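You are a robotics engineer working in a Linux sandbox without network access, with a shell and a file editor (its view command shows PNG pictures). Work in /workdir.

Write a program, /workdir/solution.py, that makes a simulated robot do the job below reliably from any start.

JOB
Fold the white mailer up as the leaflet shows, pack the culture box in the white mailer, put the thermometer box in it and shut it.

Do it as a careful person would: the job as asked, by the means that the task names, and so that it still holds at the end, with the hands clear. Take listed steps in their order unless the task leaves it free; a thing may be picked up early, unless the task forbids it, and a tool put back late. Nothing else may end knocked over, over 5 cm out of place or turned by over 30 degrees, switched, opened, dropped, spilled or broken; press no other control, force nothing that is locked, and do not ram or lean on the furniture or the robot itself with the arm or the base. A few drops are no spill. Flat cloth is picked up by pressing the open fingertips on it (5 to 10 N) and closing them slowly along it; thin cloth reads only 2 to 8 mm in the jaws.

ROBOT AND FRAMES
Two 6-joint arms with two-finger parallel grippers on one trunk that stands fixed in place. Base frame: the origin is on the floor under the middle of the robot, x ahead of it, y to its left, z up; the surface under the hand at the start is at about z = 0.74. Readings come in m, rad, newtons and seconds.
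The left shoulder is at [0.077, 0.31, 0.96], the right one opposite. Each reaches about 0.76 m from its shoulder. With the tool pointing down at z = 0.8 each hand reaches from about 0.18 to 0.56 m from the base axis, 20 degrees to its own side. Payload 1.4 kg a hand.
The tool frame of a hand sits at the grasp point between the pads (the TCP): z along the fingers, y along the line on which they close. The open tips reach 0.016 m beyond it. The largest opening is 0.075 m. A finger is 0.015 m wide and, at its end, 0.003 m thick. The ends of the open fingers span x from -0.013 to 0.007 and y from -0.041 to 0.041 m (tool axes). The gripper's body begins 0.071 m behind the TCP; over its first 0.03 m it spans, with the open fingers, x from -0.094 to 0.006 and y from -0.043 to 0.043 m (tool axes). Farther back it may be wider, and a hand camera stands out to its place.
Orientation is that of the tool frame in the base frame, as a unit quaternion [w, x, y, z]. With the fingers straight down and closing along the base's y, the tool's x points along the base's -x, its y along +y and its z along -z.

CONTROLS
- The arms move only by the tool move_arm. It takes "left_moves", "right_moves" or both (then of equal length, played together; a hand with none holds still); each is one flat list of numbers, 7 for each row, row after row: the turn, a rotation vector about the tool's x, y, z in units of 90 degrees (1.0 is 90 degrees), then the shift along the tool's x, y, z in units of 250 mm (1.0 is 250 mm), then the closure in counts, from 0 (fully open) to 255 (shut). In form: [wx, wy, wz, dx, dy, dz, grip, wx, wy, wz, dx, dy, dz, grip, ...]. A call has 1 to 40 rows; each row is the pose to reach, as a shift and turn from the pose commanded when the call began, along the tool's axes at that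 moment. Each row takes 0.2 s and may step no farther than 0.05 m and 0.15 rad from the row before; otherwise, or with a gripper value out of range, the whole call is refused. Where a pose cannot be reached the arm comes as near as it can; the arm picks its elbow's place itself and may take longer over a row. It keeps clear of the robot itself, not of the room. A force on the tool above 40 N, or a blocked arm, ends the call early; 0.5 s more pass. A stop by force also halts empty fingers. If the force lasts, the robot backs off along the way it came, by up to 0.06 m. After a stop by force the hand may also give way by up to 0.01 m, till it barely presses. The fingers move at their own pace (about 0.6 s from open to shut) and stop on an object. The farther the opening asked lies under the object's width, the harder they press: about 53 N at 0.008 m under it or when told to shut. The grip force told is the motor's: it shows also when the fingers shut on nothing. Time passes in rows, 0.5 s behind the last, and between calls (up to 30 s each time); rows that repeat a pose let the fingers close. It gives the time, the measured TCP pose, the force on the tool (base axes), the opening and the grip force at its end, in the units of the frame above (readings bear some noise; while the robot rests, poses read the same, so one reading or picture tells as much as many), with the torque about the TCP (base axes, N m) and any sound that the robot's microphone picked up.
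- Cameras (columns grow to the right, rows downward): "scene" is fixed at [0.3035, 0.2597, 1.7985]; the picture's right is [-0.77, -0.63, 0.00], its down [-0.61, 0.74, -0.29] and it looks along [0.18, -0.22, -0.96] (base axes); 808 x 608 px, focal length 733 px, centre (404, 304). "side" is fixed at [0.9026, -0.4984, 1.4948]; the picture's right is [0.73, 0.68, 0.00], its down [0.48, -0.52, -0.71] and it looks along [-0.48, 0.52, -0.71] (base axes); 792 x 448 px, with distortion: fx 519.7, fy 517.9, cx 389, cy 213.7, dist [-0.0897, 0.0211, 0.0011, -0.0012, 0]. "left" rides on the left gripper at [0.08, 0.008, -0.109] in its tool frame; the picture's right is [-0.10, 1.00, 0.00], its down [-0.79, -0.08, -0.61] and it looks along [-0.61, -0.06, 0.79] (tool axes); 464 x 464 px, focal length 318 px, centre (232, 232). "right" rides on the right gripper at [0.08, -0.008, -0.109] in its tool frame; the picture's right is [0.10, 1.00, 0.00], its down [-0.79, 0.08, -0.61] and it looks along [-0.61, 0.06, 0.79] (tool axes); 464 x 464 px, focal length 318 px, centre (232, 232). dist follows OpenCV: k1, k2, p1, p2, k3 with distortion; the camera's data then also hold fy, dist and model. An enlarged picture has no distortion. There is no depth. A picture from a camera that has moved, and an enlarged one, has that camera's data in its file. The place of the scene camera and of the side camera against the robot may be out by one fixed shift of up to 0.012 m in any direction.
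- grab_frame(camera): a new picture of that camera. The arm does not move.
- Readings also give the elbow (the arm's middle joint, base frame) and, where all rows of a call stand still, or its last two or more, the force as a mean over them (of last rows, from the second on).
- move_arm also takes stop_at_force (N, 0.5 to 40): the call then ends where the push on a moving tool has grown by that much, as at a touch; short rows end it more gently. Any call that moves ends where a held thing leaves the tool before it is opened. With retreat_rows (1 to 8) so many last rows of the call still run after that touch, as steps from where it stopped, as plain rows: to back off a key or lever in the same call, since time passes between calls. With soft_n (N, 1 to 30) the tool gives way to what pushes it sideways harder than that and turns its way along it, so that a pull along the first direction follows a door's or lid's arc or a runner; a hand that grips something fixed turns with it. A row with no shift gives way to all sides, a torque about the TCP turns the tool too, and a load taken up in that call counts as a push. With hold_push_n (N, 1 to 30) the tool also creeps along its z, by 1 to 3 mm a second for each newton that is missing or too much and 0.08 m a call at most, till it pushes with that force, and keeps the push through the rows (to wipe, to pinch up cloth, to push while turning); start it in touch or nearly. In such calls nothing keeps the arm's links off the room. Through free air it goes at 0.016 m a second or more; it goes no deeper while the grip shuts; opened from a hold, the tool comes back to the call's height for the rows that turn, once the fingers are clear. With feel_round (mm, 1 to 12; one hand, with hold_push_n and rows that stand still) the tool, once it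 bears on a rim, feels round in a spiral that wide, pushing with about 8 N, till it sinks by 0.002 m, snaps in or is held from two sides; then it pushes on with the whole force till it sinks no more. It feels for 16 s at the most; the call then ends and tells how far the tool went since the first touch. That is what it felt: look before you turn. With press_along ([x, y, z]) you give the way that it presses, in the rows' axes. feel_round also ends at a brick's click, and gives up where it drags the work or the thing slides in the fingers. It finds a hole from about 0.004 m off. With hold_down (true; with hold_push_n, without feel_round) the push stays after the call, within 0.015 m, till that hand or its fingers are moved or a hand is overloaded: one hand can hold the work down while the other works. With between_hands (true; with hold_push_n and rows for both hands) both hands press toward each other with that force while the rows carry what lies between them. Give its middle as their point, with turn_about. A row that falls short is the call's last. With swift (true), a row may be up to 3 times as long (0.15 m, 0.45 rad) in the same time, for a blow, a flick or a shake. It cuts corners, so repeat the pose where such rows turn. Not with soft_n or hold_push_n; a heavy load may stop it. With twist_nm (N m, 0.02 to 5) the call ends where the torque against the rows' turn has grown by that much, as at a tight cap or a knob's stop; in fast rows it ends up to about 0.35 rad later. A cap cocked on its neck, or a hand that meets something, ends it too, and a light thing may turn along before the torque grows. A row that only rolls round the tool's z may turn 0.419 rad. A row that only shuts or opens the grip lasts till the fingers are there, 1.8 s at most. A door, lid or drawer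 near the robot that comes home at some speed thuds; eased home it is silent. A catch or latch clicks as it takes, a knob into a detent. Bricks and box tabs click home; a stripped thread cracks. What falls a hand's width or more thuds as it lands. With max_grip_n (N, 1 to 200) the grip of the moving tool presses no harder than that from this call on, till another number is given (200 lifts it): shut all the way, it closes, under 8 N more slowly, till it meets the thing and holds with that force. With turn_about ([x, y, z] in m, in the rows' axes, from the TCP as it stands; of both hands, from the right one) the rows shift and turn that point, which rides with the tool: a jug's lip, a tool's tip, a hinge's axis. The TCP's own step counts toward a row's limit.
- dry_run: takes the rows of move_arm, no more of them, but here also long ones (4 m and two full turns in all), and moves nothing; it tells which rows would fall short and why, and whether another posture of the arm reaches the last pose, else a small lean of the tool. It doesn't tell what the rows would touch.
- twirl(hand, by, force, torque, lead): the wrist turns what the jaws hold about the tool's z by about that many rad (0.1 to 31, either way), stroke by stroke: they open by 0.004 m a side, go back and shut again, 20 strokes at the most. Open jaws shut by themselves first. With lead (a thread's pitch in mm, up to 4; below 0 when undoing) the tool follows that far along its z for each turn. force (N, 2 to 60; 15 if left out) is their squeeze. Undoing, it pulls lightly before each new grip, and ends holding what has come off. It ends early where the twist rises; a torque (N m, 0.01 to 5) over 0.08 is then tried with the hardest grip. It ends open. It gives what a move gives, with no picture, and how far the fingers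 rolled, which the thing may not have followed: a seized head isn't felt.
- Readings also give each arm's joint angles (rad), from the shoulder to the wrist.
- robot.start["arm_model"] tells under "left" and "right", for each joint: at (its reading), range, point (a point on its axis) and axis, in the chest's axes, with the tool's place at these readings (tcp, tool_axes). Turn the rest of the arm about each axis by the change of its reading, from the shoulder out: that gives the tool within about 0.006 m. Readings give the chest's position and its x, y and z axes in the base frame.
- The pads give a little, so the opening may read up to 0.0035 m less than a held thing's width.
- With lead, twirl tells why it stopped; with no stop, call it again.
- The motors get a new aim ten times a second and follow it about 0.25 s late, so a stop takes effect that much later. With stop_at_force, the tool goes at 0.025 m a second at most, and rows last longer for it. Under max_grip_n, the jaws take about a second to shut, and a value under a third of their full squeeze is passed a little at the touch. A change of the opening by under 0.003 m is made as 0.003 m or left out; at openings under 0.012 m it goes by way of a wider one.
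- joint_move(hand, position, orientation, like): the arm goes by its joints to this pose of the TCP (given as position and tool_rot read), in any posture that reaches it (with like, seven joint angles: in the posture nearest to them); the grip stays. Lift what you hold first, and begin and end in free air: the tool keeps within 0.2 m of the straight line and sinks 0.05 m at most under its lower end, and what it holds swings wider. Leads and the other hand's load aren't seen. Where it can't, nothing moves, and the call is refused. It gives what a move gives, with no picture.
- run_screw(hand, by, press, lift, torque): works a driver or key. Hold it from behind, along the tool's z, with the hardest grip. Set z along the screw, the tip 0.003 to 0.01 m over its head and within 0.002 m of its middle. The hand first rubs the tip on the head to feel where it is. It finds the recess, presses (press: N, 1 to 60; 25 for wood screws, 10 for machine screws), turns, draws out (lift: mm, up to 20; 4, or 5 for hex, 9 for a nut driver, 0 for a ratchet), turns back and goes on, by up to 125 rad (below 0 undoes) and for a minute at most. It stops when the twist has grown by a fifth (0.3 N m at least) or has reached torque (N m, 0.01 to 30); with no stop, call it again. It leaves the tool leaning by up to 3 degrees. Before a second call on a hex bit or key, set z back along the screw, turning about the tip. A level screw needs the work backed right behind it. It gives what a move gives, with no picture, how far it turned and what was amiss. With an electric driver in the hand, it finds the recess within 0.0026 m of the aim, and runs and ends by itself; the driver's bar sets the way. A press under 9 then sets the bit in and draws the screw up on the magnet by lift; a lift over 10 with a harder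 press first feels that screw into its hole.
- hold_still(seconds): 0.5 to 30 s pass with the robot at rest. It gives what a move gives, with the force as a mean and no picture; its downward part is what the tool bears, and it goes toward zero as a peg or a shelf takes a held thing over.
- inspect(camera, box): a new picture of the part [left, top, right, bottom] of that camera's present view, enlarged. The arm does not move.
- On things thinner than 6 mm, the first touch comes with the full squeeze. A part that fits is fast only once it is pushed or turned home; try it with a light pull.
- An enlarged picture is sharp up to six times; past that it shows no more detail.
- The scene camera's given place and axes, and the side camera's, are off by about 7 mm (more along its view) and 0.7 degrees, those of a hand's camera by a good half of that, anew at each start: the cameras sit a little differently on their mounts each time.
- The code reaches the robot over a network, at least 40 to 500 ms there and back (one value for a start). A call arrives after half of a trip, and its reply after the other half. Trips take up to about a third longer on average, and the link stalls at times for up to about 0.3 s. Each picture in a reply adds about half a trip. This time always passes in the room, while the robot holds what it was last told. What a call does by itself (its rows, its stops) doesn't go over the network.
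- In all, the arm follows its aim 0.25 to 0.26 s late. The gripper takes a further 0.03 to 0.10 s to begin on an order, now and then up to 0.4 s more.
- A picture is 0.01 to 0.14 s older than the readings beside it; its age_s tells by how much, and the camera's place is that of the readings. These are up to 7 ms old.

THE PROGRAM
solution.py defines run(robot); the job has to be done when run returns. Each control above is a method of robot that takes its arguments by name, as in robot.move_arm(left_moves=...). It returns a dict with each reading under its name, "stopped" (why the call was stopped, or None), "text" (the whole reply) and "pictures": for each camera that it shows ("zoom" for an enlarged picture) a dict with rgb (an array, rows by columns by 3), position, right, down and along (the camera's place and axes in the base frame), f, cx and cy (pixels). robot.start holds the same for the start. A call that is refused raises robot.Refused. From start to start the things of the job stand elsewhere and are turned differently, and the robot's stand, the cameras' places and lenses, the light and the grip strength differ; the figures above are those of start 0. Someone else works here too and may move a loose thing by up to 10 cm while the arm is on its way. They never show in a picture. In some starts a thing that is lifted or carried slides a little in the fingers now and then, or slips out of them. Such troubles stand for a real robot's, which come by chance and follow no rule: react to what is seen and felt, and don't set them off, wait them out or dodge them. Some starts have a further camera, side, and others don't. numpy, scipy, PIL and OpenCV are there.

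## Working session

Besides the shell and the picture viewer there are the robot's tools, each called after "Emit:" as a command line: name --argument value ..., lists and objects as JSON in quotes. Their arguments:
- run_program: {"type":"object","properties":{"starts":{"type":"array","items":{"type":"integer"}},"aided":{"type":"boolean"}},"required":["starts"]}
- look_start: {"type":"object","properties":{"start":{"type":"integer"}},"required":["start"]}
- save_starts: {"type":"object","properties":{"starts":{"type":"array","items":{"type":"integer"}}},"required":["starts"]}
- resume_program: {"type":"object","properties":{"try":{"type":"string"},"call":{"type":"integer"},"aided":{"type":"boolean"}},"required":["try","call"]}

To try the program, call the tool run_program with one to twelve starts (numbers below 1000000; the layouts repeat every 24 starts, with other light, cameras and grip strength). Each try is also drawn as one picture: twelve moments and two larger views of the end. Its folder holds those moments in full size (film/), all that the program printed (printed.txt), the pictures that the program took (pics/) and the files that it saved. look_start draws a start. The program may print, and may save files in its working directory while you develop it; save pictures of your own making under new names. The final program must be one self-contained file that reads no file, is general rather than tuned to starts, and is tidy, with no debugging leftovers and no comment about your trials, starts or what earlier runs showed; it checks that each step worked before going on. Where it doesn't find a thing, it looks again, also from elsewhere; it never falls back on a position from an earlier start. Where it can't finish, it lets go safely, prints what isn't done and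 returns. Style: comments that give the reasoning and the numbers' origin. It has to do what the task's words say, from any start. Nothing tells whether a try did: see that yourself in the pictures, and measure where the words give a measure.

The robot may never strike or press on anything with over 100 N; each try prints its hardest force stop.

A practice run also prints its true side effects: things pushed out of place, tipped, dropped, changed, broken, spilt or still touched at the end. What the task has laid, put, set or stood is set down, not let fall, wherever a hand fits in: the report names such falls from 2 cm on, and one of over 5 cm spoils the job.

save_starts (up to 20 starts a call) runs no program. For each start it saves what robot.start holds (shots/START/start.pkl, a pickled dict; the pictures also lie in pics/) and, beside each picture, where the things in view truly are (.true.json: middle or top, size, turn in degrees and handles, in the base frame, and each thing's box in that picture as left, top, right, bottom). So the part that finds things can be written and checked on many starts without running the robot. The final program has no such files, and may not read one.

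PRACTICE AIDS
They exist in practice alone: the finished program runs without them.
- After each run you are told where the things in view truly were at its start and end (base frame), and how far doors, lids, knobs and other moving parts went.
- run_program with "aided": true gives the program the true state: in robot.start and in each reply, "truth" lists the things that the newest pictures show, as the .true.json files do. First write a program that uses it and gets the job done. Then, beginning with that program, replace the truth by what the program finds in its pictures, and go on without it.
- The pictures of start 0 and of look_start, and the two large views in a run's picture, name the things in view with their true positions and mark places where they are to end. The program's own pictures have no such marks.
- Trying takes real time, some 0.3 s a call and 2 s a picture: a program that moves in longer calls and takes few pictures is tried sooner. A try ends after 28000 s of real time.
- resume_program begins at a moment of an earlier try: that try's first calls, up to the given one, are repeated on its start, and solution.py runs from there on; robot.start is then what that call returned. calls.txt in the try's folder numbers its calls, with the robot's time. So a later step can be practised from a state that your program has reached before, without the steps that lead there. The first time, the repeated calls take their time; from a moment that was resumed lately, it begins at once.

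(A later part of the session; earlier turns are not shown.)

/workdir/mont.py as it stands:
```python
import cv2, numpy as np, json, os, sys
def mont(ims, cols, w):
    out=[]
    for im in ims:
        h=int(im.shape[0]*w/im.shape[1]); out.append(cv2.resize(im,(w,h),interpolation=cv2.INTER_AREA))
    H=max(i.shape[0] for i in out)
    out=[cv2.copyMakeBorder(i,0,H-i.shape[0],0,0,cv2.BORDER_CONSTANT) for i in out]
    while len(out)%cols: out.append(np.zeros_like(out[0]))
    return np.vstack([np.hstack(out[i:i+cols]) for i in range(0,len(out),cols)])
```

```bash
cd /workdir; ls -R runs/003_start0; cat runs/003_start0/calls.txt; python3 -c "
from mont import *
import glob
fs=sorted(glob.glob('runs/003_start0/pics/*zoom.png'))
print(fs)
cv2.imwrite('v/a.png',mont([cv2.imread(f) for f in fs[1:7]],3,660))
cv2.imwrite('v/b.png',mont([cv2.imread(f) for f in fs[7:11]],2,800))
cv2.imwrite('v/c.png',mont([cv2.imread(f) for f in fs[12:16]],2,808))
"
```

```text
runs/003_start0:
calls.txt
film
film.png
pics
printed.txt
solution.py

runs/003_start0/film:
00_0s.png
01_0s.png
02_0s.png
03_0s.png
04_0s.png
05_0s.png
06_3s.png
07_3s.png
08_3s.png
09_3s.png
10_3s.png
11_3s.png

runs/003_start0/pics:
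000_left.json
000_left.png
000_right.json
000_right.png
000_scene.json
000_scene.png
000_side.json
000_side.png
001_zoom.json
001_zoom.png
002_zoom.json
002_zoom.png
003_zoom.json
003_zoom.png
004_zoom.json
004_zoom.png
005_zoom.json
005_zoom.png
006_zoom.json
006_zoom.png
007_zoom.json
007_zoom.png
008_zoom.json
008_zoom.png
009_zoom.json
009_zoom.png
010_zoom.json
010_zoom.png
011_zoom.json
011_zoom.png
012_zoom.json
012_zoom.png
013_zoom.json
013_zoom.png
014_zoom.json
014_zoom.png
015_zoom.json
015_zoom.png
016_zoom.json
016_zoom.png
017_zoom.json
017_zoom.png
1 0.1 s inspect
2 0.2 s inspect
3 0.4 s inspect
4 0.5 s inspect
5 0.7 s inspect
6 0.8 s inspect
7 1.0 s inspect
8 1.1 s inspect
9 1.3 s inspect
10 1.4 s inspect
11 1.6 s inspect
12 1.7 s inspect
13 1.8 s inspect
14 2.0 s inspect
15 2.1 s inspect
16 2.3 s inspect
17 2.4 s inspect
['runs/003_start0/pics/001_zoom.png', 'runs/003_start0/pics/002_zoom.png', 'runs/003_start0/pics/003_zoom.png', 'runs/003_start0/pics/004_zoom.png', 'runs/003_start0/pics/005_zoom.png', 'runs/003_start0/pics/006_zoom.png', 'runs/003_start0/pics/007_zoom.png', 'runs/003_start0/pics/008_zoom.png', 'runs/003_start0/pics/009_zoom.png', 'runs/003_start0/pics/010_zoom.png', 'runs/003_start0/pics/011_zoom.png', 'runs/003_start0/pics/012_zoom.png', 'runs/003_start0/pics/013_zoom.png', 'runs/003_start0/pics/014_zoom.png', 'runs/003_start0/pics/015_zoom.png', 'runs/003_start0/pics/016_zoom.png', 'runs/003_start0/pics/017_zoom.png']
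```

View /workdir/v/a.png

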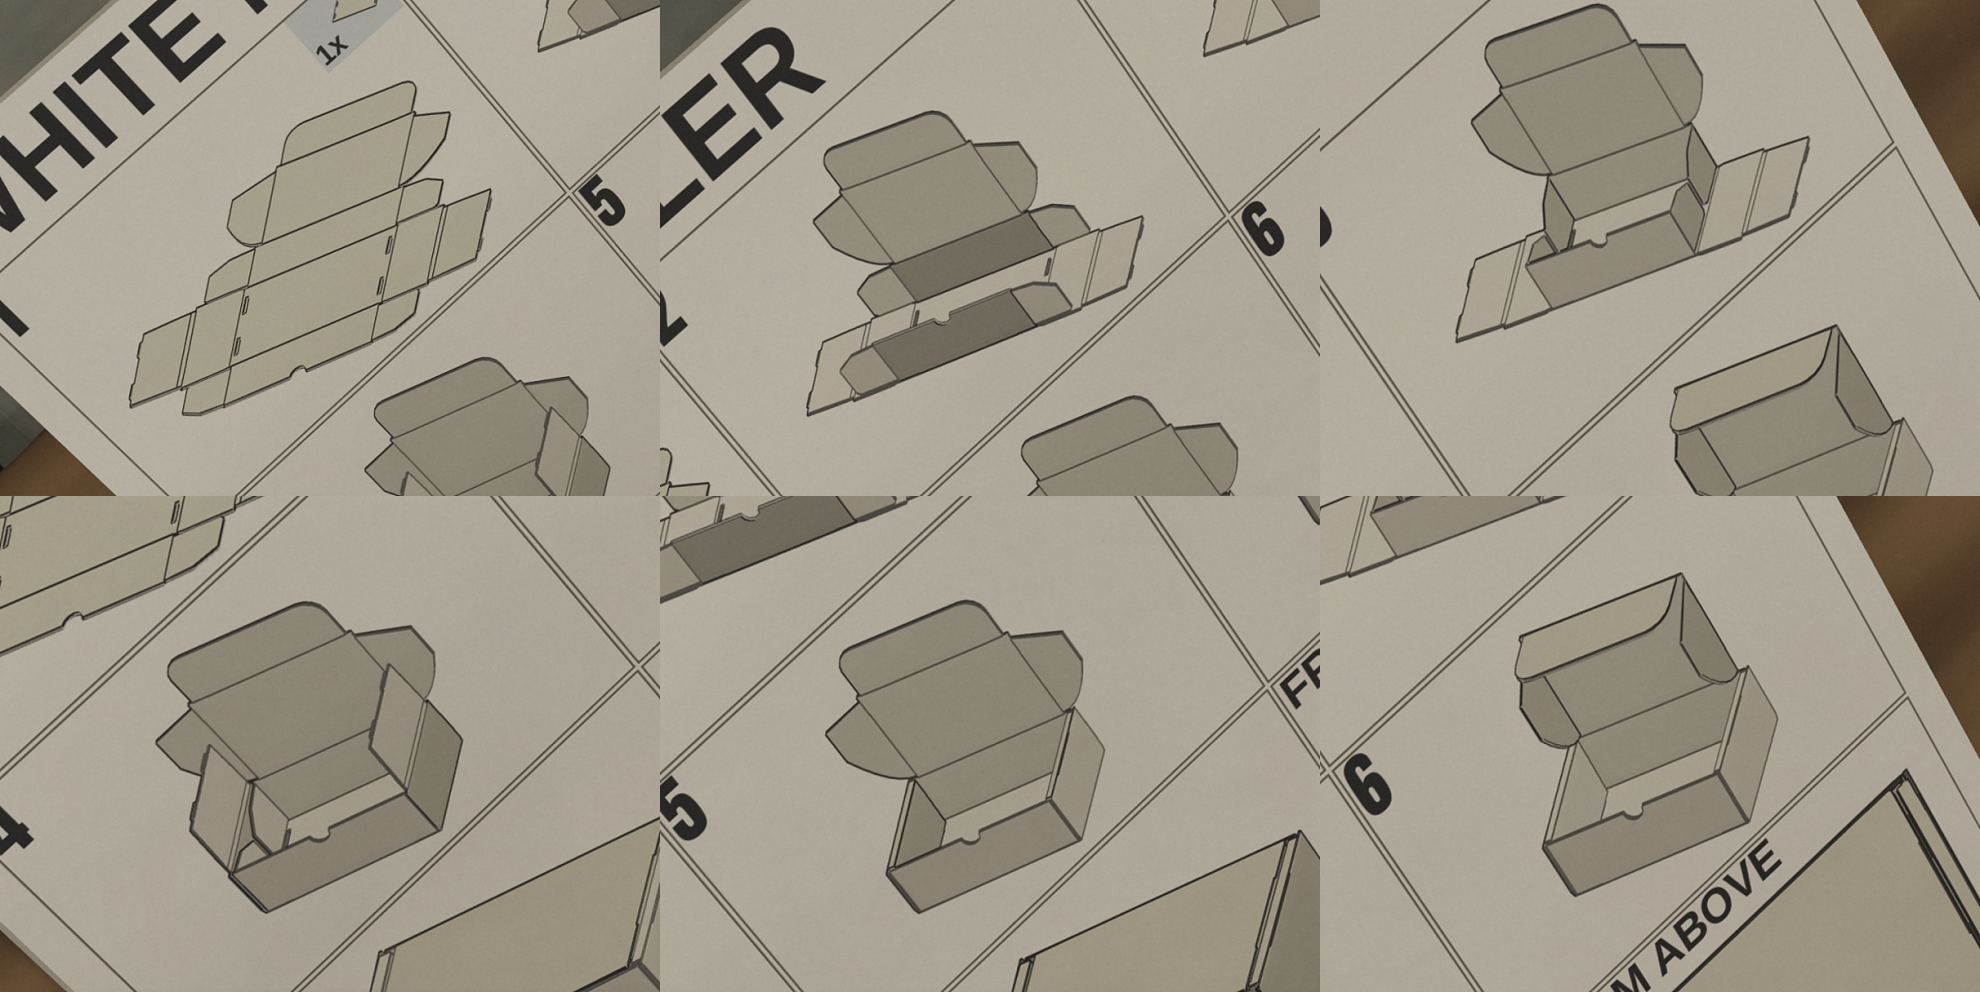

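View /workdir/v/b.png

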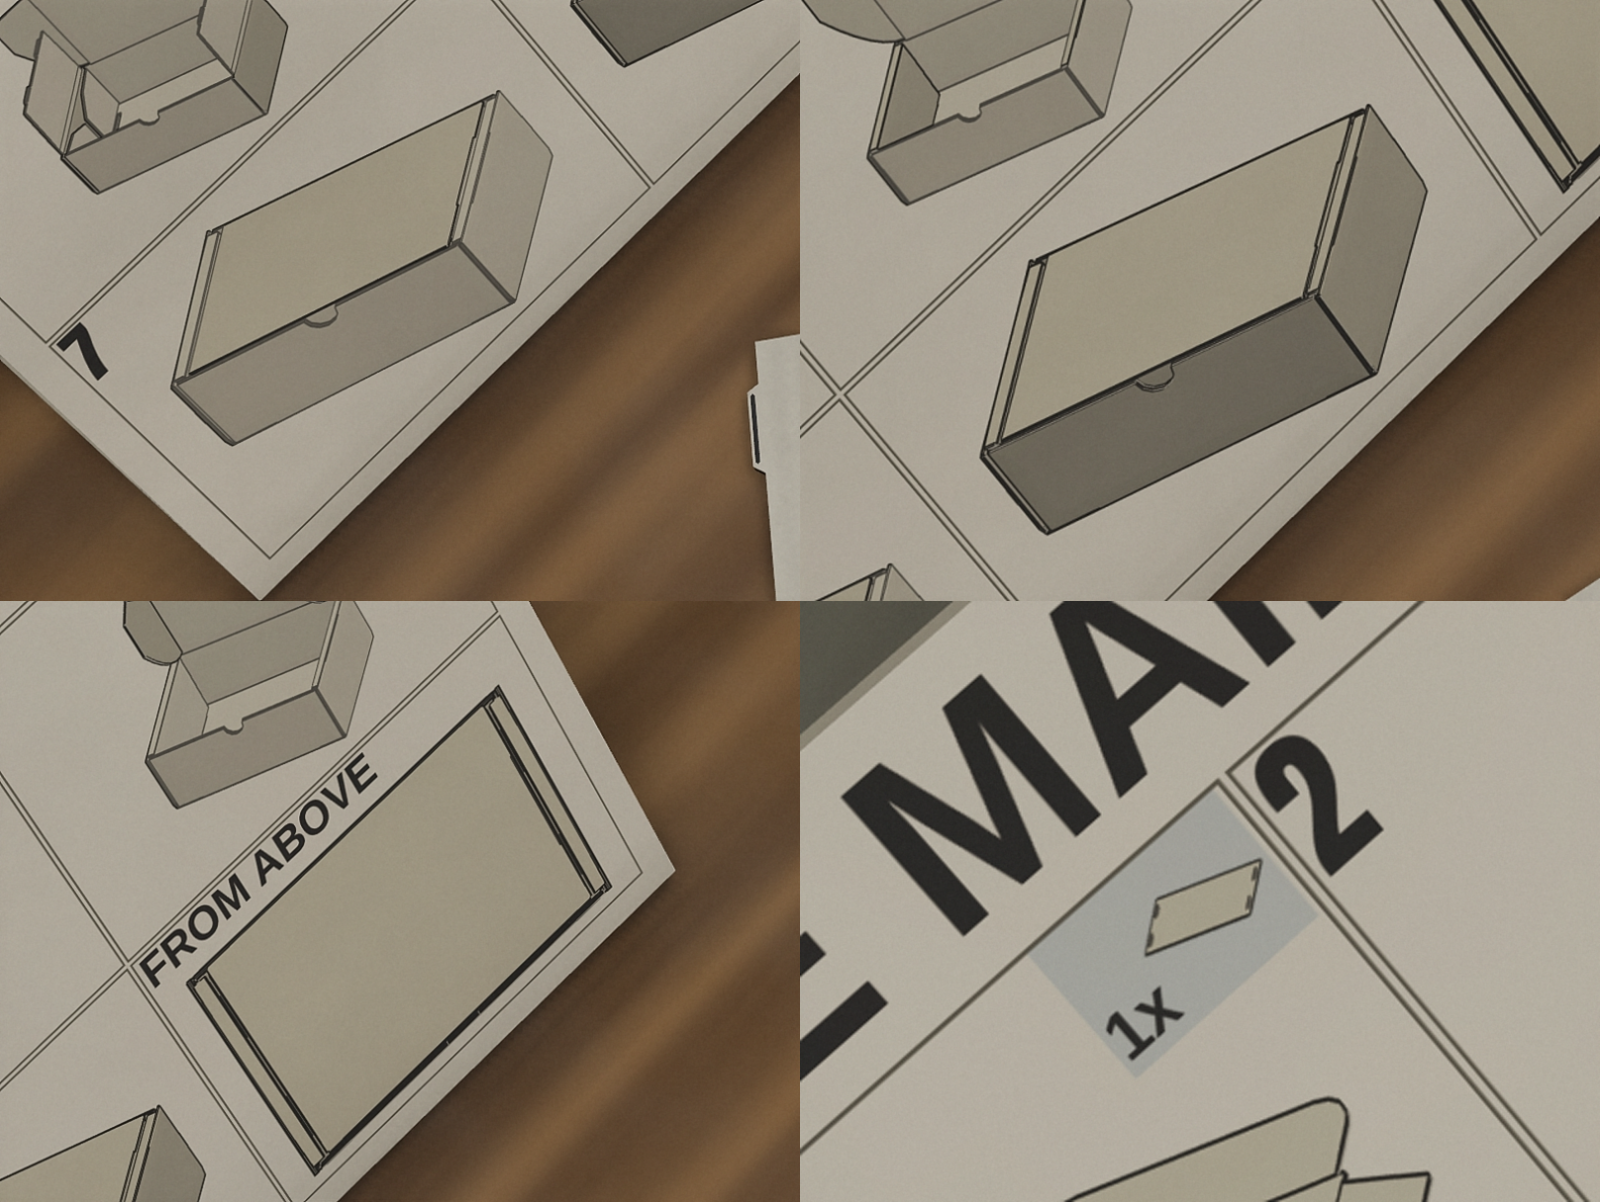

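View /workdir/v/c.png

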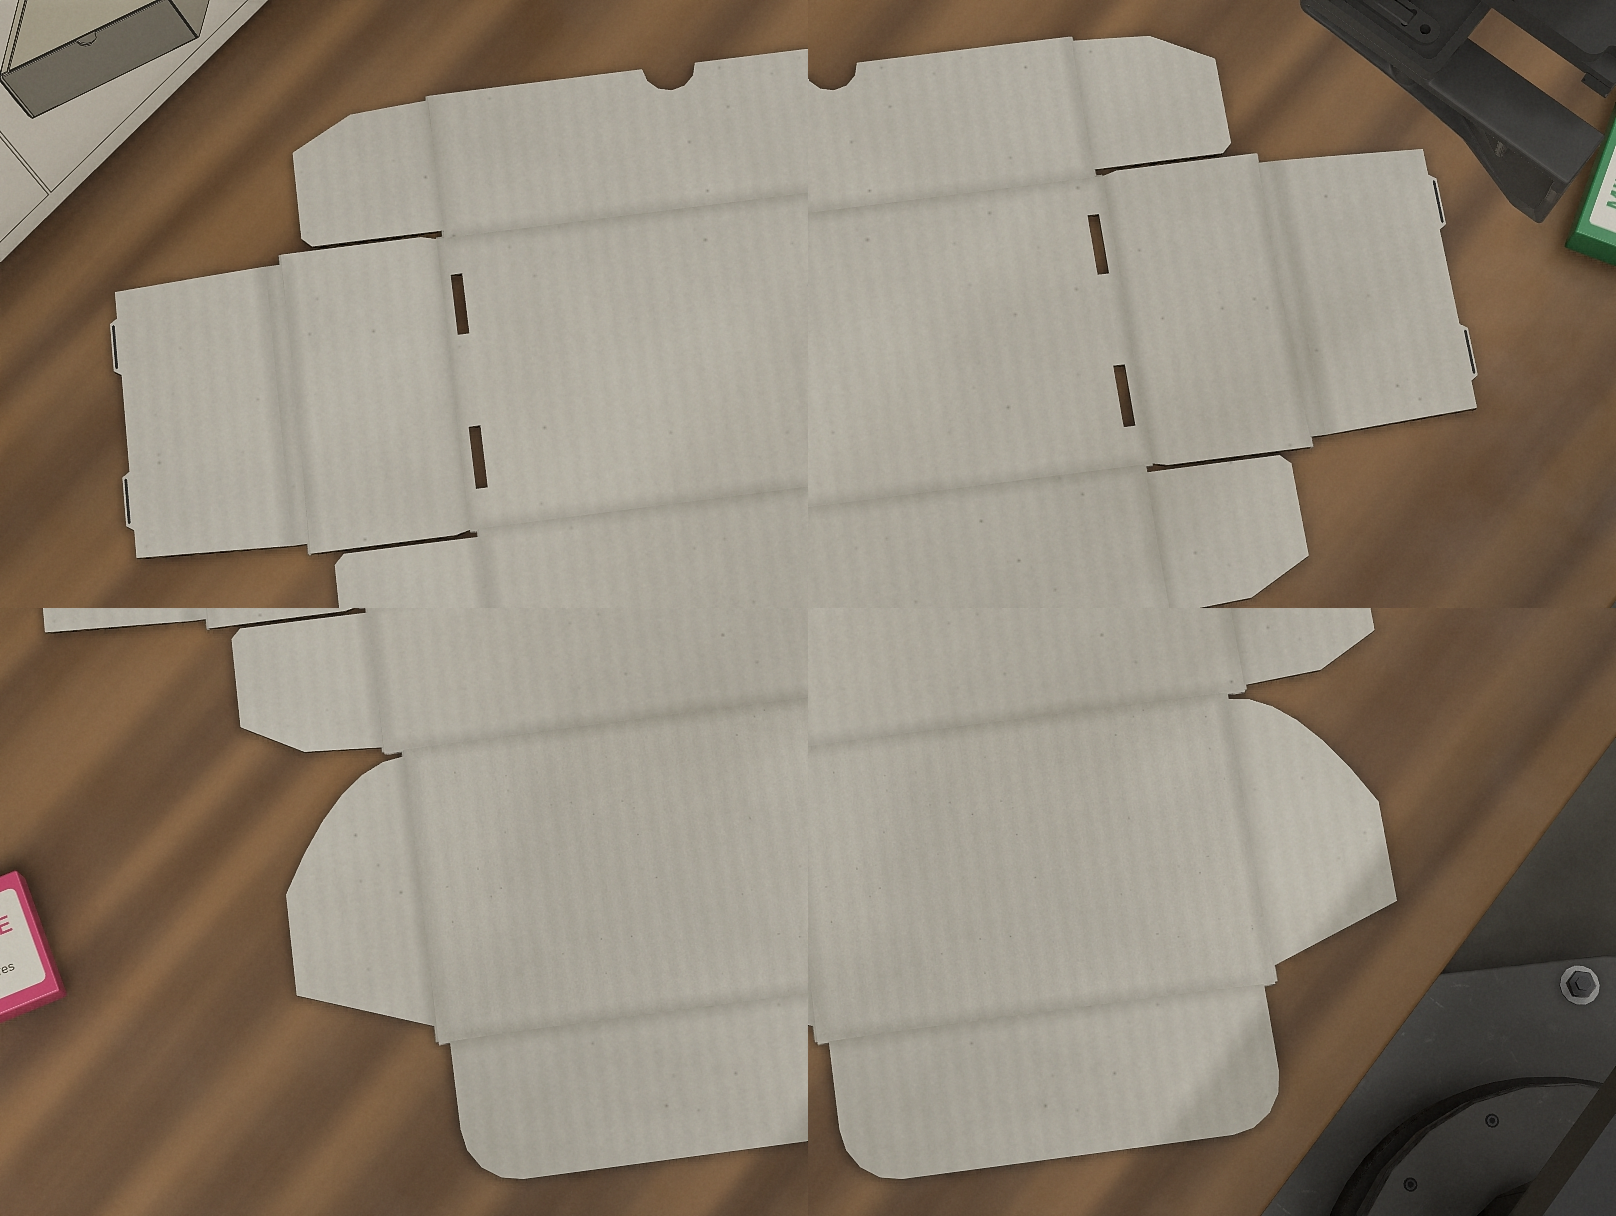

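```bash
cd /workdir; cat > geo0.py <<'E'
import json, os, numpy as np, collections, cv2, pickle
acc=collections.defaultdict(list)
for s in range(24):
    T={}
    for c in ['scene','side','left','right']:
        p=f'shots/{s}/pics/000_{c}.true.json'
        if os.path.exists(p):
            for t in json.load(open(p))['things']: T[t['name']]=t
    m=T['white mailer']; 
    P=np.array([t['pivot'][:2] for n,t in T.items() if 'pivot' in t])
    a=np.radians(m['yaw']); R=np.array([[np.cos(a),-np.sin(a),0],[np.sin(a),np.cos(a),0],[0,0,1]]); c=np.array(m['centre']); c[2]=0.74
    for n,t in T.items():
        if 'mailer' not in n: continue
        for k in ['centre','pivot','top']:
            if k in t: acc[n,k].append(R.T@(np.array(t[k])-c))
        if 'handles' in t: acc[n,'handle'].append(R.T@(np.array(t['handles'][0])-c))
        if 'axis' in t: acc[n,'axis'].append(R.T@(np.array(t['axis']))/1000)
    st=pickle.load(open(f'shots/{s}/start.pkl','rb'))
    sc=st['pictures']['scene']
    print(s, m['foot_top_z'], sc['position'], sc['f'], sc['rgb'].shape, 'dist' in sc, st['left_position'], st['right_position'], st['chest position'], st['pictures']['left']['f'], st['pictures']['side']['position'] if 'side' in st['pictures'] else None)
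for k,v in sorted(acc.items()): print(k,len(v),np.round(np.mean(v,0)*1000,1))
E
python3 geo0.py
```

```text
0 [0.74, 0.743] [0.3035 0.2597 1.7985] 733.0 (608, 808, 3) False [0.2712, 0.4515, 0.9938] [0.342, -0.1985, 0.9503] [-0.0, -0.0001, 0.96] 317.9 [ 0.9026 -0.4984  1.4948]
1 [0.74, 0.743] [ 0.2264 -0.1327  1.7963] 822.2 (608, 808, 3) False [0.3087, 0.1209, 0.9508] [0.3086, -0.1238, 0.986] [0.0002, -0.0001, 0.96] 317.9 [0.2249 0.694  1.4633]
2 [0.74, 0.743] [0.2713 0.2071 1.8435] 518.3 (608, 808, 3) False [0.3448, 0.5053, 0.953] [0.3088, -0.5401, 0.953] [0.0002, 0.0, 0.9598] 317.9 [ 0.1972 -0.613   1.6347]
3 [0.74, 0.743] [ 0.3686 -0.4548  1.7933] 507.5 (608, 808, 3) False [0.2742, 0.0209, 0.9525] [0.2975, -0.2619, 0.9492] [-0.0001, -0.0, 0.96] 317.9 [0.1741 0.4707 1.5673]
4 [0.74, 0.743] [ 0.2529 -0.241   1.7919] 421.4 (608, 808, 3) False [0.2747, -0.0017, 0.9839] [0.3538, -0.3696, 0.95] [-0.0002, -0.0, 0.9599] 317.9 [-0.082  -1.4972  1.697 ]
5 [0.74, 0.743] [ 0.2772 -0.3826  1.8524] 808.8 (608, 808, 3) False [0.332, 0.222, 0.9506] [0.3504, -0.4928, 0.9526] [-0.0, 0.0001, 0.9599] 317.9 [-0.0891 -1.1062  2.2192]
6 [0.74, 0.743] [ 0.1955 -0.0861  2.1711] 835.2 (608, 808, 3) False [0.22, 0.5052, 0.9847] [0.323, -0.0824, 0.9522] [-0.0001, -0.0, 0.9601] 317.9 [ 0.5073 -0.6939  1.4448]
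7 [0.74, 0.743] [ 0.1305 -0.0842  1.8802] 600.2 (608, 808, 3) False [0.3122, 0.2474, 1.025] [0.3729, -0.4505, 0.9506] [-0.0, 0.0, 0.9601] 317.9 [-0.1158  1.4614  1.7845]
8 [0.74, 0.743] [ 0.272  -0.0748  1.8885] 811.4 (608, 808, 3) False [0.3692, 0.2163, 0.9512] [0.3373, -0.5096, 0.9506] [-0.0001, 0.0, 0.96] 317.9 [0.5089 0.8108 1.4016]
9 [0.74, 0.743] [ 0.3243 -0.0986  1.8178] 730.5 (608, 808, 3) False [0.2686, 0.0599, 0.9774] [0.3295, -0.2196, 0.9505] [0.0001, 0.0001, 0.9599] 317.9 [0.3487 0.614  1.466 ]
10 [0.74, 0.743] [ 0.086  -0.0869  1.8185] 581.2 (608, 808, 3) False [0.3028, 0.3798, 0.9482] [0.2813, -0.2779, 0.9916] [-0.0, -0.0, 0.9601] 317.9 [ 0.003  -0.7962  1.4561]
11 [0.74, 0.743] [0.6426 0.0588 1.8283] 646.8 (608, 808, 3) False [0.2669, 0.0686, 1.0106] [0.3581, -0.1629, 0.9512] [-0.0001, 0.0001, 0.96] 317.9 [ 0.2374 -1.0001  1.7664]
12 [0.74, 0.743] [0.3222 0.0329 1.7709] 666.9 (608, 808, 3) False [0.3725, 0.201, 0.9495] [0.3118, -0.1142, 0.9498] [-0.0, -0.0, 0.9599] 317.9 [ 0.4367 -0.7373  1.3967]
13 [0.74, 0.743] [ 0.1662 -0.3186  2.1282] 747.7 (608, 808, 3) False [0.2709, 0.0497, 0.9519] [0.3233, -0.2271, 0.9502] [0.0001, -0.0001, 0.96] 317.9 [-0.196  -1.3347  1.8356]
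14 [0.74, 0.743] [0.0856 0.148  1.8173] 556.5 (608, 808, 3) False [0.3015, 0.3849, 0.9507] [0.2387, -0.6009, 0.9531] [-0.0001, 0.0, 0.9599] 317.9 [-0.358 -1.425  1.775]
15 [0.74, 0.743] [0.2945 0.0262 1.8135] 632.3 (608, 808, 3) False [0.3275, 0.5282, 0.951] [0.3166, -0.1025, 0.9761] [0.0001, -0.0001, 0.9602] 317.9 [0.4125 0.7008 1.5673]
16 [0.74, 0.743] [ 0.0456 -0.4263  2.0405] 835.2 (608, 808, 3) False [0.2726, 0.0342, 0.951] [0.3383, -0.2976, 0.9494] [0.0001, -0.0, 0.96] 317.9 [-0.1003 -1.4342  1.7253]
17 [0.74, 0.743] [ 0.4021 -0.0364  1.8803] 492.2 (608, 808, 3) False [0.3658, 0.4652, 0.953] [0.374, -0.3031, 0.9505] [-0.0, 0.0002, 0.9599] 317.9 [ 0.4796 -0.5966  1.703 ]
18 [0.74, 0.743] [ 0.301  -0.1681  1.8547] 709.5 (608, 808, 3) False [0.2752, 0.0044, 0.9528] [0.2882, -0.2684, 0.9716] [-0.0, -0.0, 0.9597] 317.9 [0.079  0.9918 2.0846]
19 [0.74, 0.743] [ 0.2355 -0.334   1.8377] 543.8 (608, 808, 3) False [0.2682, 0.0347, 0.9769] [0.2473, -0.5946, 0.9512] [-0.0001, 0.0, 0.96] 317.9 [0.0726 1.0064 2.0777]
20 [0.74, 0.743] [ 0.2533 -0.3935  1.838 ] 630.0 (608, 808, 3) False [0.3472, 0.1878, 0.9513] [0.3426, -0.5035, 0.9538] [-0.0, -0.0, 0.9599] 317.9 [-0.3507 -0.7721  1.7422]
21 [0.74, 0.743] [0.1013 0.0343 1.7752] 610.6 (608, 808, 3) False [0.3104, 0.2436, 0.9484] [0.2658, -0.0746, 1.0071] [-0.0, 0.0, 0.9601] 317.9 [0.1992 0.9827 1.7525]
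22 [0.74, 0.743] [ 0.0351 -0.3333  2.0939] 835.2 (608, 808, 3) False [0.3023, 0.1502, 0.9944] [0.3551, -0.1715, 0.9515] [0.0001, 0.0, 0.9601] 317.9 [0.2417 1.0411 1.622 ]
23 [0.74, 0.743] [ 0.3265 -0.361   1.738 ] 591.1 (608, 808, 3) False [0.312, 0.1106, 0.9798] [0.2536, -0.4695, 0.9801] [-0.0001, 0.0, 0.96] 317.9 [0.1635 0.658  1.3474]
('white mailer', 'centre') 24 [0. 0. 1.]
('white mailer back wall', 'axis') 22 [1. 0. 0.]
('white mailer back wall', 'centre') 22 [-0.1 93.1  1. ]
('white mailer back wall', 'pivot') 22 [-0.3 61.5  1. ]
('white mailer front wall', 'axis') 21 [-1. -0.  0.]
('white mailer front wall', 'centre') 21 [  0.  -92.8   1. ]
('white mailer front wall', 'pivot') 21 [  0.1 -61.5   1. ]
('white mailer inside', 'top') 24 [-0.  4.  3.]
('white mailer left back ear', 'axis') 16 [-0.  1.  0.]
('white mailer left back ear', 'centre') 16 [-127.6   91.6    1. ]
('white mailer left back ear', 'handle') 16 [-149.5   87.6    1. ]
('white mailer left back ear', 'pivot') 16 [-100.1   93.7    1. ]
('white mailer left front ear', 'axis') 23 [-0.  1.  0.]
('white mailer left front ear', 'centre') 23 [-127.3  -91.8    1. ]
('white mailer left front ear', 'handle') 23 [-149.4  -87.9    1. ]
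('white mailer left front ear', 'pivot') 23 [-99.9 -93.8   1. ]
('white mailer left inner wall', 'axis') 20 [-0.  1.  0.]
('white mailer left inner wall', 'centre') 20 [-204.2   -0.     1. ]
('white mailer left inner wall', 'handle') 20 [-2.273e+02  1.000e-01  1.000e+00]
('white mailer left inner wall', 'pivot') 20 [-173.1   -0.     1. ]
('white mailer left lid wing', 'axis') 12 [-0.  1.  0.]
('white mailer left lid wing', 'centre') 12 [-116.   185.1    1. ]
('white mailer left lid wing', 'handle') 12 [-138.5  198.1    1. ]
('white mailer left lid wing', 'pivot') 12 [-92.4 182.6   1. ]
('white mailer left outer wall', 'axis') 22 [-0.  1.  0.]
('white mailer left outer wall', 'centre') 22 [-1.351e+02 -1.000e-01  1.000e+00]
('white mailer left outer wall', 'pivot') 22 [-1.034e+02 -1.000e-01  1.000e+00]
('white mailer left wall top', 'axis') 21 [-0.  1.  0.]
('white mailer left wall top', 'centre') 21 [-1.7e+02 -1.0e-01  1.0e+00]
('white mailer left wall top', 'pivot') 21 [-1.664e+02 -1.000e-01  1.000e+00]
('white mailer lid', 'axis') 12 [1. 0. 0.]
('white mailer lid', 'centre') 12 [ -0.4 184.4   1. ]
('white mailer lid', 'pivot') 12 [ -0.3 124.5   1. ]
('white mailer right back ear', 'axis') 16 [-0. -1.  0.]
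('white mailer right back ear', 'centre') 16 [127.5  91.7   1. ]
('white mailer right back ear', 'handle') 16 [149.4  87.9   1. ]
('white mailer right back ear', 'pivot') 16 [99.8 93.8  1. ]
('white mailer right front ear', 'axis') 19 [ 0. -1.  0.]
('white mailer right front ear', 'centre') 19 [127.5 -91.6   1. ]
('white mailer right front ear', 'handle') 19 [149.4 -87.6   1. ]
('white mailer right front ear', 'pivot') 19 [ 99.9 -93.6   1. ]
('white mailer right inner wall', 'axis') 16 [ 0. -1.  0.]
('white mailer right inner wall', 'centre') 16 [2.04e+02 2.00e-01 1.00e+00]
('white mailer right inner wall', 'handle') 16 [2.273e+02 2.000e-01 1.000e+00]
('white mailer right inner wall', 'pivot') 16 [173.    0.3   1. ]
('white mailer right lid wing', 'axis') 10 [-0. -1.  0.]
('white mailer right lid wing', 'centre') 10 [115.5 185.5   1. ]
('white mailer right lid wing', 'handle') 10 [137.9 198.3   1. ]
('white mailer right lid wing', 'pivot') 10 [ 92.  182.8   1. ]
('white mailer right outer wall', 'axis') 21 [ 0. -1.  0.]
('white mailer right outer wall', 'centre') 21 [1.35e+02 1.00e-01 1.00e+00]
('white mailer right outer wall', 'pivot') 21 [1.033e+02 1.000e-01 1.000e+00]
('white mailer right wall top', 'axis') 18 [ 0. -1.  0.]
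('white mailer right wall top', 'centre') 18 [169.8   0.2   1. ]
('white mailer right wall top', 'pivot') 18 [166.2   0.2   1. ]
('white mailer tuck flap', 'axis') 6 [1. 0. 0.]
('white mailer tuck flap', 'centre') 6 [ -0.6 272.2   1. ]
('white mailer tuck flap', 'handle') 6 [ -0.8 292.3   1. ]
('white mailer tuck flap', 'pivot') 6 [ -0.6 244.1   1. ]
```

```bash
cd /workdir; cat > geo1.py <<'E'
import json, numpy as np, cv2
a=np.radians(46); R=np.array([[np.cos(a),-np.sin(a),0],[np.sin(a),np.cos(a),0],[0,0,1]]); c=np.array([0.52,-0.041,0.7428])
S=4
xs=np.arange(-260*S,260*S)/S; ys=np.arange(320*S,-145*S,-1)/S
X,Y=np.meshgrid(xs,ys); P=np.stack([X,Y,0*X],-1)/1000@R.T+c
out=np.zeros(X.shape+(3,),np.uint8); best=np.full(X.shape,-1.)
for k in [12,13,14,15,16]:
    j=json.load(open(f'runs/003_start0/pics/{k:03d}_zoom.json')); im=cv2.imread(f'runs/003_start0/pics/{k:03d}_zoom.png')
    d=P-np.array(j['position']); z=d@np.array(j['along']); u=(j['cx']+j['f']*(d@np.array(j['right']))/z-.5).astype('f4'); v=(j['cy']+j['f']*(d@np.array(j['down']))/z-.5).astype('f4')
    w=cv2.remap(im,u,v,cv2.INTER_CUBIC); m=np.minimum(np.minimum(u,807-u),np.minimum(v,607-v)); 
    if k==12: m=np.minimum(m,1)
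    s=m>best; out[s]=w[s]; best[s]=m[s]
cv2.imwrite('v/rect.png',out)
g=out[...,0].astype(float); mask=((g>110)&(out[...,2].astype(int)-out[...,0]<35)).astype(np.uint8)
n,l=cv2.connectedComponents(mask,connectivity=4); mask=(l==l[320*S,260*S]).astype(np.uint8)
cs,h=cv2.findContours(mask,cv2.RETR_CCOMP,cv2.CHAIN_APPROX_NONE)
for q in cs:
    if cv2.contourArea(q)>300:
        p=cv2.approxPolyDP(q,2.0,True)[:,0]; print([(float(xs[u]),float(ys[v])) for u,v in p])
E
python3 geo1.py
```

```text
[(227.5, 51.5), (224.25, 54.0), (224.0, 65.25), (157.75, 67.25), (156.75, 72.0), (151.75, 71.25), (99.0, 70.75), (94.0, 69.25), (93.0, 70.25), (90.5, 70.75), (90.75, 72.75), (143.75, 73.5), (147.25, 77.25), (147.0, 114.75), (122.0, 128.5), (90.25, 130.25), (90.25, 132.0), (89.0, 133.25), (82.0, 133.5), (82.25, 135.5), (90.5, 136.75), (99.5, 141.0), (108.25, 148.0), (118.0, 159.0), (131.75, 180.5), (135.0, 186.5), (134.5, 226.75), (81.0, 245.75), (81.25, 251.75), (80.0, 252.25), (80.0, 253.25), (75.5, 253.25), (75.25, 287.25), (73.5, 295.25), (68.5, 302.5), (61.5, 307.0), (53.0, 308.75), (-78.75, 307.25), (-86.75, 305.5), (-94.25, 300.25), (-98.5, 293.75), (-100.25, 285.0), (-99.75, 251.25), (-104.25, 250.75), (-105.5, 249.5), (-105.25, 243.5), (-158.5, 223.5), (-158.25, 182.75), (-149.5, 168.25), (-139.75, 154.75), (-130.25, 144.75), (-121.25, 138.0), (-112.5, 134.0), (-104.5, 133.25), (-103.75, 132.75), (-103.75, 131.0), (-111.0, 130.75), (-112.25, 127.5), (-143.75, 125.0), (-168.75, 111.0), (-168.5, 73.0), (-164.5, 69.25), (-111.25, 70.0), (-111.0, 67.5), (-113.75, 67.25), (-114.25, 66.25), (-119.25, 67.75), (-177.75, 67.25), (-178.25, 62.75), (-245.5, 58.75), (-245.5, 47.5), (-248.5, 45.25), (-248.25, 25.25), (-245.25, 23.0), (-245.0, -17.75), (-248.0, -20.0), (-247.75, -39.75), (-244.75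, -42.0), (-244.5, -53.25), (-177.25, -55.0), (-176.5, -59.5), (-118.75, -58.75), (-112.75, -56.75), (-110.25, -57.25), (-110.0, -60.5), (-163.0, -61.25), (-167.0, -65.25), (-166.5, -103.25), (-141.75, -116.5), (-109.75, -118.0), (-109.25, -120.0), (-20.5, -119.0), (-19.25, -118.5), (-18.0, -113.25), (-13.75, -109.0), (-9.0, -107.75), (-6.0, -108.0), (-2.0, -109.75), (1.5, -113.25), (3.0, -118.5), (92.0, -117.0), (93.0, -114.75), (124.25, -112.5), (149.0, -98.25), (148.75, -60.5), (144.75, -56.75), (92.0, -57.5), (92.0, -54.5), (95.0, -53.75), (100.75, -55.5), (158.5, -54.25), (158.75, -50.0), (168.5, -50.0), (225.25, -46.25), (225.25, -35.0), (228.25, -32.75), (228.0, -13.0), (225.0, -10.75), (224.5, 29.75), (227.5, 32.0)]
[(-246.75, -20.25), (-246.0, -21.0), (-245.75, -37.25), (-246.5, -39.5), (-247.25, -38.75), (-247.5, -21.0)]
[(-108.5, -14.5), (-104.0, -15.0), (-104.25, -41.0), (-108.75, -40.75)]
[(226.5, -13.5), (227.5, -14.0), (227.75, -31.75), (227.0, -32.5), (226.25, -31.75)]
[(86.0, -11.75), (90.25, -12.25), (90.0, -38.0), (85.75, -38.25), (85.25, -36.5), (85.25, -12.25)]
[(-247.5, 44.75), (-246.5, 43.25), (-246.5, 26.25), (-247.25, 25.75), (-248.0, 26.5)]
[(-109.25, 50.5), (-104.75, 50.0), (-104.5, 24.5), (-106.0, 24.0), (-109.5, 24.5)]
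[(226.0, 51.25), (226.75, 51.0), (226.5, 32.25), (225.75, 32.75)]
[(89.0, 53.25), (89.75, 47.25), (89.75, 27.25), (85.0, 26.75), (84.5, 52.75)]
```

```bash
cd /workdir; mkdir -p src
cat > solution.py <<'E'
import numpy as np, time, sys, os, pickle
from scipy.spatial.transform import Rotation as Ro
def short(r):
    return {k:v for k,v in r.items() if k not in ('text','pictures','truth')}
def run(robot):
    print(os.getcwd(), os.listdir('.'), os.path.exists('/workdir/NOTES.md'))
    t=time.time()
    def show(n,r):
        nonlocal t
        print('---',n,round(time.time()-t,2),'s real', list(r.get('pictures',{})), 'truth' in r, len(r.get('truth',[]) or [])); print(r['text']); t=time.time()
    show('hold',robot.hold_still(seconds=0.5))
    show('jm',robot.joint_move(hand='left',position=[0.3,0.3,0.9],orientation=[0,0,1,0]))
    show('hold',robot.hold_still(seconds=1))
    show('mv',robot.move_arm(left_moves=[0,0,0,0,0,0.1,0, 0,0,0,0,0,0.2,255]))
    show('mv',robot.move_arm(left_moves=[0,0,0,0,0,0.0,255]))
    show('dry',robot.dry_run(left_moves=[0,0,0,-2,0,0.0,255]))
    show('grab',robot.grab_frame(camera='left'))
    r=robot.grab_frame(camera='scene'); show('grab',r); print(r['truth'])
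    show('jm',robot.joint_move(hand='right',position=[0.42,-0.25,0.85],orientation=[0,0,1,0]))
    show('grab',robot.inspect(camera='side',box=[50,50,400,350]))
E
```

```text
(no output)
```

Emit:
run_program --starts '[0]' --aided true

```text
start 0: the program ran to its end; ended at 8 s after 10 calls; force stops 0; side effects: none; picture: runs/004_start0/film.png
truly, at the start (base frame, m): white mailer middle [0.52, -0.041, 0.741], turned 46.0 degrees; culture box middle [0.578, 0.298, 0.749], turned -119.0 degrees; white mailer inside top [0.517, -0.038, 0.743], turned 46.0 degrees; thermometer box middle [0.333, -0.321, 0.749], turned -74.0 degrees; white mailer left inner wall middle [0.378, -0.188, 0.741], turned to 0.0 degrees (shut 90.0, open 0.0); white mailer left wall top middle [0.402, -0.163, 0.741], turned to 0.0 degrees (shut 90.0, open 0.0); white mailer left outer wall middle [0.426, -0.138, 0.741], turned to 0.0 degrees (shut 90.0, open 0.0); white mailer left back ear middle [0.365, -0.069, 0.741], turned to 0.0 degrees (shut 90.0, open 0.0); white mailer left front ear middle [0.498, -0.196, 0.741], turned to -0.0 degrees (shut 90.0, open 0.0); white mailer left lid wing middle [0.306, 0.004, 0.741], turned to 0.0 degrees (shut 90.0, open 0.0); white mailer back wall middle [0.453, 0.024, 0.741], turned to -0.0 degrees (shut 90.0, open 0.0); white mailer front wall middle [0.587, -0.105, 0.741], turned to 0.0 degrees (shut 90.0, open 0.0); white mailer lid middle [0.387, 0.087, 0.741], turned to -0.0 degrees (shut 90.0, open 0.0); white mailer tuck flap middle [0.324, 0.148, 0.741], turned to -0.0 degrees (shut 90.0, open 0.0); white mailer right back ear middle [0.542, 0.115, 0.741], turned to 0.0 degrees (shut 90.0, open 0.0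); white mailer right outer wall middle [0.613, 0.057, 0.741], turned to 0.0 degrees (shut 90.0, open 0.0)
truly, at the end (base frame, m): white mailer middle [0.52, -0.041, 0.741], turned 46.0 degrees; culture box middle [0.578, 0.298, 0.749], turned -119.0 degrees; white mailer inside top [0.517, -0.038, 0.743], turned 46.0 degrees; thermometer box middle [0.333, -0.321, 0.749], turned -74.0 degrees; white mailer left inner wall middle [0.378, -0.188, 0.741], turned to 0.0 degrees (shut 90.0, open 0.0); white mailer left wall top middle [0.402, -0.163, 0.741], turned to 0.0 degrees (shut 90.0, open 0.0); white mailer left front ear middle [0.498, -0.196, 0.741], turned to -0.0 degrees (shut 90.0, open 0.0); white mailer left outer wall middle [0.426, -0.138, 0.741], turned to 0.0 degrees (shut 90.0, open 0.0); white mailer tuck flap middle [0.324, 0.148, 0.741], turned to -0.0 degrees (shut 90.0, open 0.0); white mailer left back ear middle [0.365, -0.069, 0.741], turned to 0.0 degrees (shut 90.0, open 0.0); white mailer right lid wing middle [0.466, 0.171, 0.741], turned to 0.0 degrees (shut 90.0, open 0.0); white mailer front wall middle [0.587, -0.105, 0.741], turned to 0.0 degrees (shut 90.0, open 0.0); white mailer lid middle [0.387, 0.087, 0.741], turned to -0.0 degrees (shut 90.0, open 0.0); white mailer left lid wing middle [0.306, 0.004, 0.741], turned to 0.0 degrees (shut 90.0, open 0.0); white mailer back wall middle [0.453, 0.024, 0.741], turned to -0.0 degrees (shut 90.0, open 0.0); white mailer right back ear middle [0.542, 0.115, 0.741], turned to 0.0 degrees (shut 90.0, open 0.0)
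truly, parts that move: white mailer left inner wall turns from 90 (shut) to 0 (open) degrees: 0 at the start, 0 to 0 on the way, 0 at the end; white mailer left wall top turns from 90 (shut) to 0 (open) degrees: 0 at the start, 0 to 0 on the way, 0 at the end; white mailer left outer wall turns from 90 (shut) to 0 (open) degrees: 0 at the start, 0 to 0 on the way, 0 at the end; white mailer left back ear turns from 90 (shut) to 0 (open) degrees: 0 at the start, 0 to 0 on the way, 0 at the end; white mailer left front ear turns from 90 (shut) to 0 (open) degrees: -0 at the start, -0 to -0 on the way, -0 at the end; white mailer left lid wing turns from 90 (shut) to 0 (open) degrees: 0 at the start, 0 to 0 on the way, 0 at the end; white mailer back wall turns from 90 (shut) to 0 (open) degrees: -0 at the start, -0 to -0 on the way, -0 at the end; white mailer front wall turns from 90 (shut) to 0 (open) degrees: 0 at the start, 0 to 0 on the way, 0 at the end
me': 'white mailer right lid wing', 'centre': [0.466, 0.171, 0.741], 'handles': [[0.472, 0.196, 0.741]], 'moves': 'turns', 'axis': [0.72, -0.69, 0.0], 'pivot': [0.452, 0.152, 0.741], 'now': 0.0, 'shut_open': [90.0, 0.0]}, {'name': 'white mailer left back ear', 'centre': [0.365, -0.069, 0.741], 'handles': [[0.353, -0.088, 0.741]], 'moves': 'turns', 'axis': [-0.72, 0.69, 0.0], 'pivot': [0.383, -0.048, 0.741], 'now': 0.0, 'shut_open': [90.0, 0.0]}, {'name': 'white mailer lid', 'centre': [0.387, 0.087, 0.741], 'moves': 'turns', 'axis': [0.69, 0.72, 0.0], 'pivot': [0.43, 0.046, 0.741], 'now': -0.0, 'shut_open': [90.0, 0.0]}, {'name': 'white mailer left front ear', 'centre': [0.498, -0.196, 0.741], 'handles': [[0.48, -0.209, 0.741]], 'moves': 'turns', 'axis': [-0.72, 0.69, 0.0], 'pivot': [0.518, -0.178, 0.741], 'now': -0.0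, 'shut_open': [90.0, 0.0]}, {'name': 'white mailer left lid wing', 'centre': [0.306, 0.004, 0.741], 'handles': [[0.281, -0.003, 0.741]], 'moves': 'turns', 'axis': [-0.72, 0.69, 0.0], 'pivot': [0.324, 0.02, 0.741], 'now': 0.0, 'shut_open': [90.0, 0.0]}, {'name': 'white mailer right back ear', 'centre': [0.542, 0.115, 0.741], 'handles': [[0.56, 0.128, 0.741]], 'moves': 'turns', 'axis': [0.72, -0.69, 0.0], 'pivot': [0.521, 0.096, 0.741], 'now': 0.0, 'shut_open': [90.0, 0.0]}, {'name': 'white mailer back wall', 'centre': [0.453, 0.024, 0.741], 'moves': 'turns', 'axis': [0.69, 0.72, 0.0], 'pivot': [0.476, 0.002, 0.741], 'now': -0.0, 'shut_open': [90.0, 0.0]}, {'name': 'white mailer front wall', 'centre': [0.587, -0.105, 0.741], 'moves': 'turns', 'axis': [-0.69, -0.72, 0.0], 'pivot': [0.564, -0.083, 0.741], 'now': 0.0, 'shut_open': [90.0, 0.0]}]
--- jm 0.61 s real [] True 16
t: 7.5
left_position: [0.301, 0.3008, 0.8561]
left_tool_rot: [0.001, 0.006, 1.0, 0.002]
left_force: [-0.4, -0.5, 1.7]
left_moment: [0.01, 0.06, -0.01]
left_gripper_width: 0.0
left_grip_force: 41.0
left_joint angles: [0.002, 0.169, 0.0, 2.154, 0.815, 1.574, -0.01]
left_elbow: [0.1249, 0.3001, 1.2199]
right_position: [0.4031, -0.2503, 0.8498]
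right_tool_rot: [-0.026, 0.015, 1.0, 0.001]
right_force: [-3.0, 0.8, 0.0]
right_moment: [0.05, 0.04, 0.0]
right_gripper_width: 0.075
right_grip_force: 0.0
right_joint angles: [0.122, 0.593, 0.0, 1.588, 1.012, 1.564, 0.15]
right_elbow: [0.2259, -0.2799, 1.179]
chest position: [-0.0, -0.0001, 0.96]
chest axes: [[1.0, 0.0, 0.0], [0.0, 1.0, 0.0], [0.0, 0.0, 1.0]]
--- grab 0.68 s real ['zoom'] True 16
1.42 times; it has an f, cx and cy of its own
```

```bash
cd /workdir; grep -v -e '^right_' -e chest -e elbow -e moment runs/004_start0/printed.txt | cut -c1-300 | head -70; ls runs/004_start0/pics
```

```text
/workdir/runs/004_start0 ['.link', 'solution.py', 'printed.txt', 'pics'] True
--- hold 0.54 s real [] True 16
t: 1.1
left_position: [0.2711, 0.4515, 0.9939]
left_tool_rot: [-0.007, -0.006, 1.0, 0.006]
left_force: [-0.7, -0.3, 0.4]
left_mean force: [-0.06, 0.03, 0.02]
left_gripper_width: 0.075
left_grip_force: 0.1
left_joint angles: [-0.527, 0.101, 0.0, 1.667, 1.381, 1.588, -0.515]
--- jm 0.67 s real [] True 16
t: 2.2
left_position: [0.2937, 0.3035, 0.904]
left_tool_rot: [-0.021, 0.022, 1.0, 0.001]
left_force: [1.2, 0.3, 0.8]
left_gripper_width: 0.075
left_grip_force: 0.1
left_joint angles: [-0.003, 0.108, 0.0, 2.026, 1.051, 1.574, -0.047]
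--- hold 0.76 s real [] True 16
t: 3.8
left_position: [0.2991, 0.3016, 0.9024]
left_tool_rot: [-0.009, 0.006, 1.0, 0.002]
left_force: [1.2, 0.5, 0.7]
left_mean force: [1.38, 0.12, 1.14]
left_gripper_width: 0.075
left_grip_force: 0.0
left_joint angles: [0.0, 0.108, 0.0, 2.028, 1.025, 1.574, -0.012]
--- mv 0.79 s real [] True 16
t: 5.3
left_position: [0.3008, 0.3008, 0.8561]
left_tool_rot: [0.001, 0.006, 1.0, 0.002]
left_force: [0.5, 0.7, 1.6]
left_gripper_width: 0.0
left_grip_force: 40.2
left_joint angles: [0.002, 0.169, 0.0, 2.154, 0.817, 1.574, -0.01]
left joints allow a turn about the tool's z of: [2.094, -2.094]
--- mv 0.69 s real [] True 16
t: 6.1
left_position: [0.3009, 0.3008, 0.8561]
left_tool_rot: [0.001, 0.006, 1.0, 0.002]
left_force: [0.3, 0.5, 1.5]
left_mean force: [-0.07, 0.4, 1.21]
left_gripper_width: 0.0
left_grip_force: 41.0
left_joint angles: [0.002, 0.169, 0.0, 2.154, 0.817, 1.574, -0.01]
left joints allow a turn about the tool's z of: [2.094, -2.094]
--- dry 0.13 s real [] True 16
left hand would fall short: row 1 (row 1: joint 4 at its end (1 is at the shoulder); short by 0.265 m and 0.0 rad; no clear posture reaches the last pose from here)
--- grab 0.48 s real ['left'] True 16
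taken
--- grab 0.65 s real ['scene'] True 16
taken
[{'name': 'white mailer', 'centre': [0.52, -0.041, 0.741], 'size': [0.206, 0.123, 0.003], 'yaw': 46.0, 'tilt': 0, 'foot_top_z': [0.74, 0.743]}, {'name': 'culture box', 'centre': [0.578, 0.298, 0.749], 'size': [0.085, 0.052, 0.018], 'yaw': -119.0, 'tilt': 0, 'foot_top_z': [0.74, 0.758]}, {'name': 'wh
--- jm 0.61 s real [] True 16
t: 7.5
left_position: [0.301, 0.3008, 0.8561]
left_tool_rot: [0.001, 0.006, 1.0, 0.002]
left_force: [-0.4, -0.5, 1.7]
left_gripper_width: 0.0
left_grip_force: 41.0
left_joint angles: [0.002, 0.169, 0.0, 2.154, 0.815, 1.574, -0.01]
--- grab 0.68 s real ['zoom'] True 16
1.42 times; it has an f, cx and cy of its own
000_left.json
000_left.png
000_right.json
000_right.png
000_scene.json
000_scene.png
000_side.json
000_side.png
008_left.json
008_left.png
009_scene.json
009_scene.png
011_zoom.json
011_zoom.png
```

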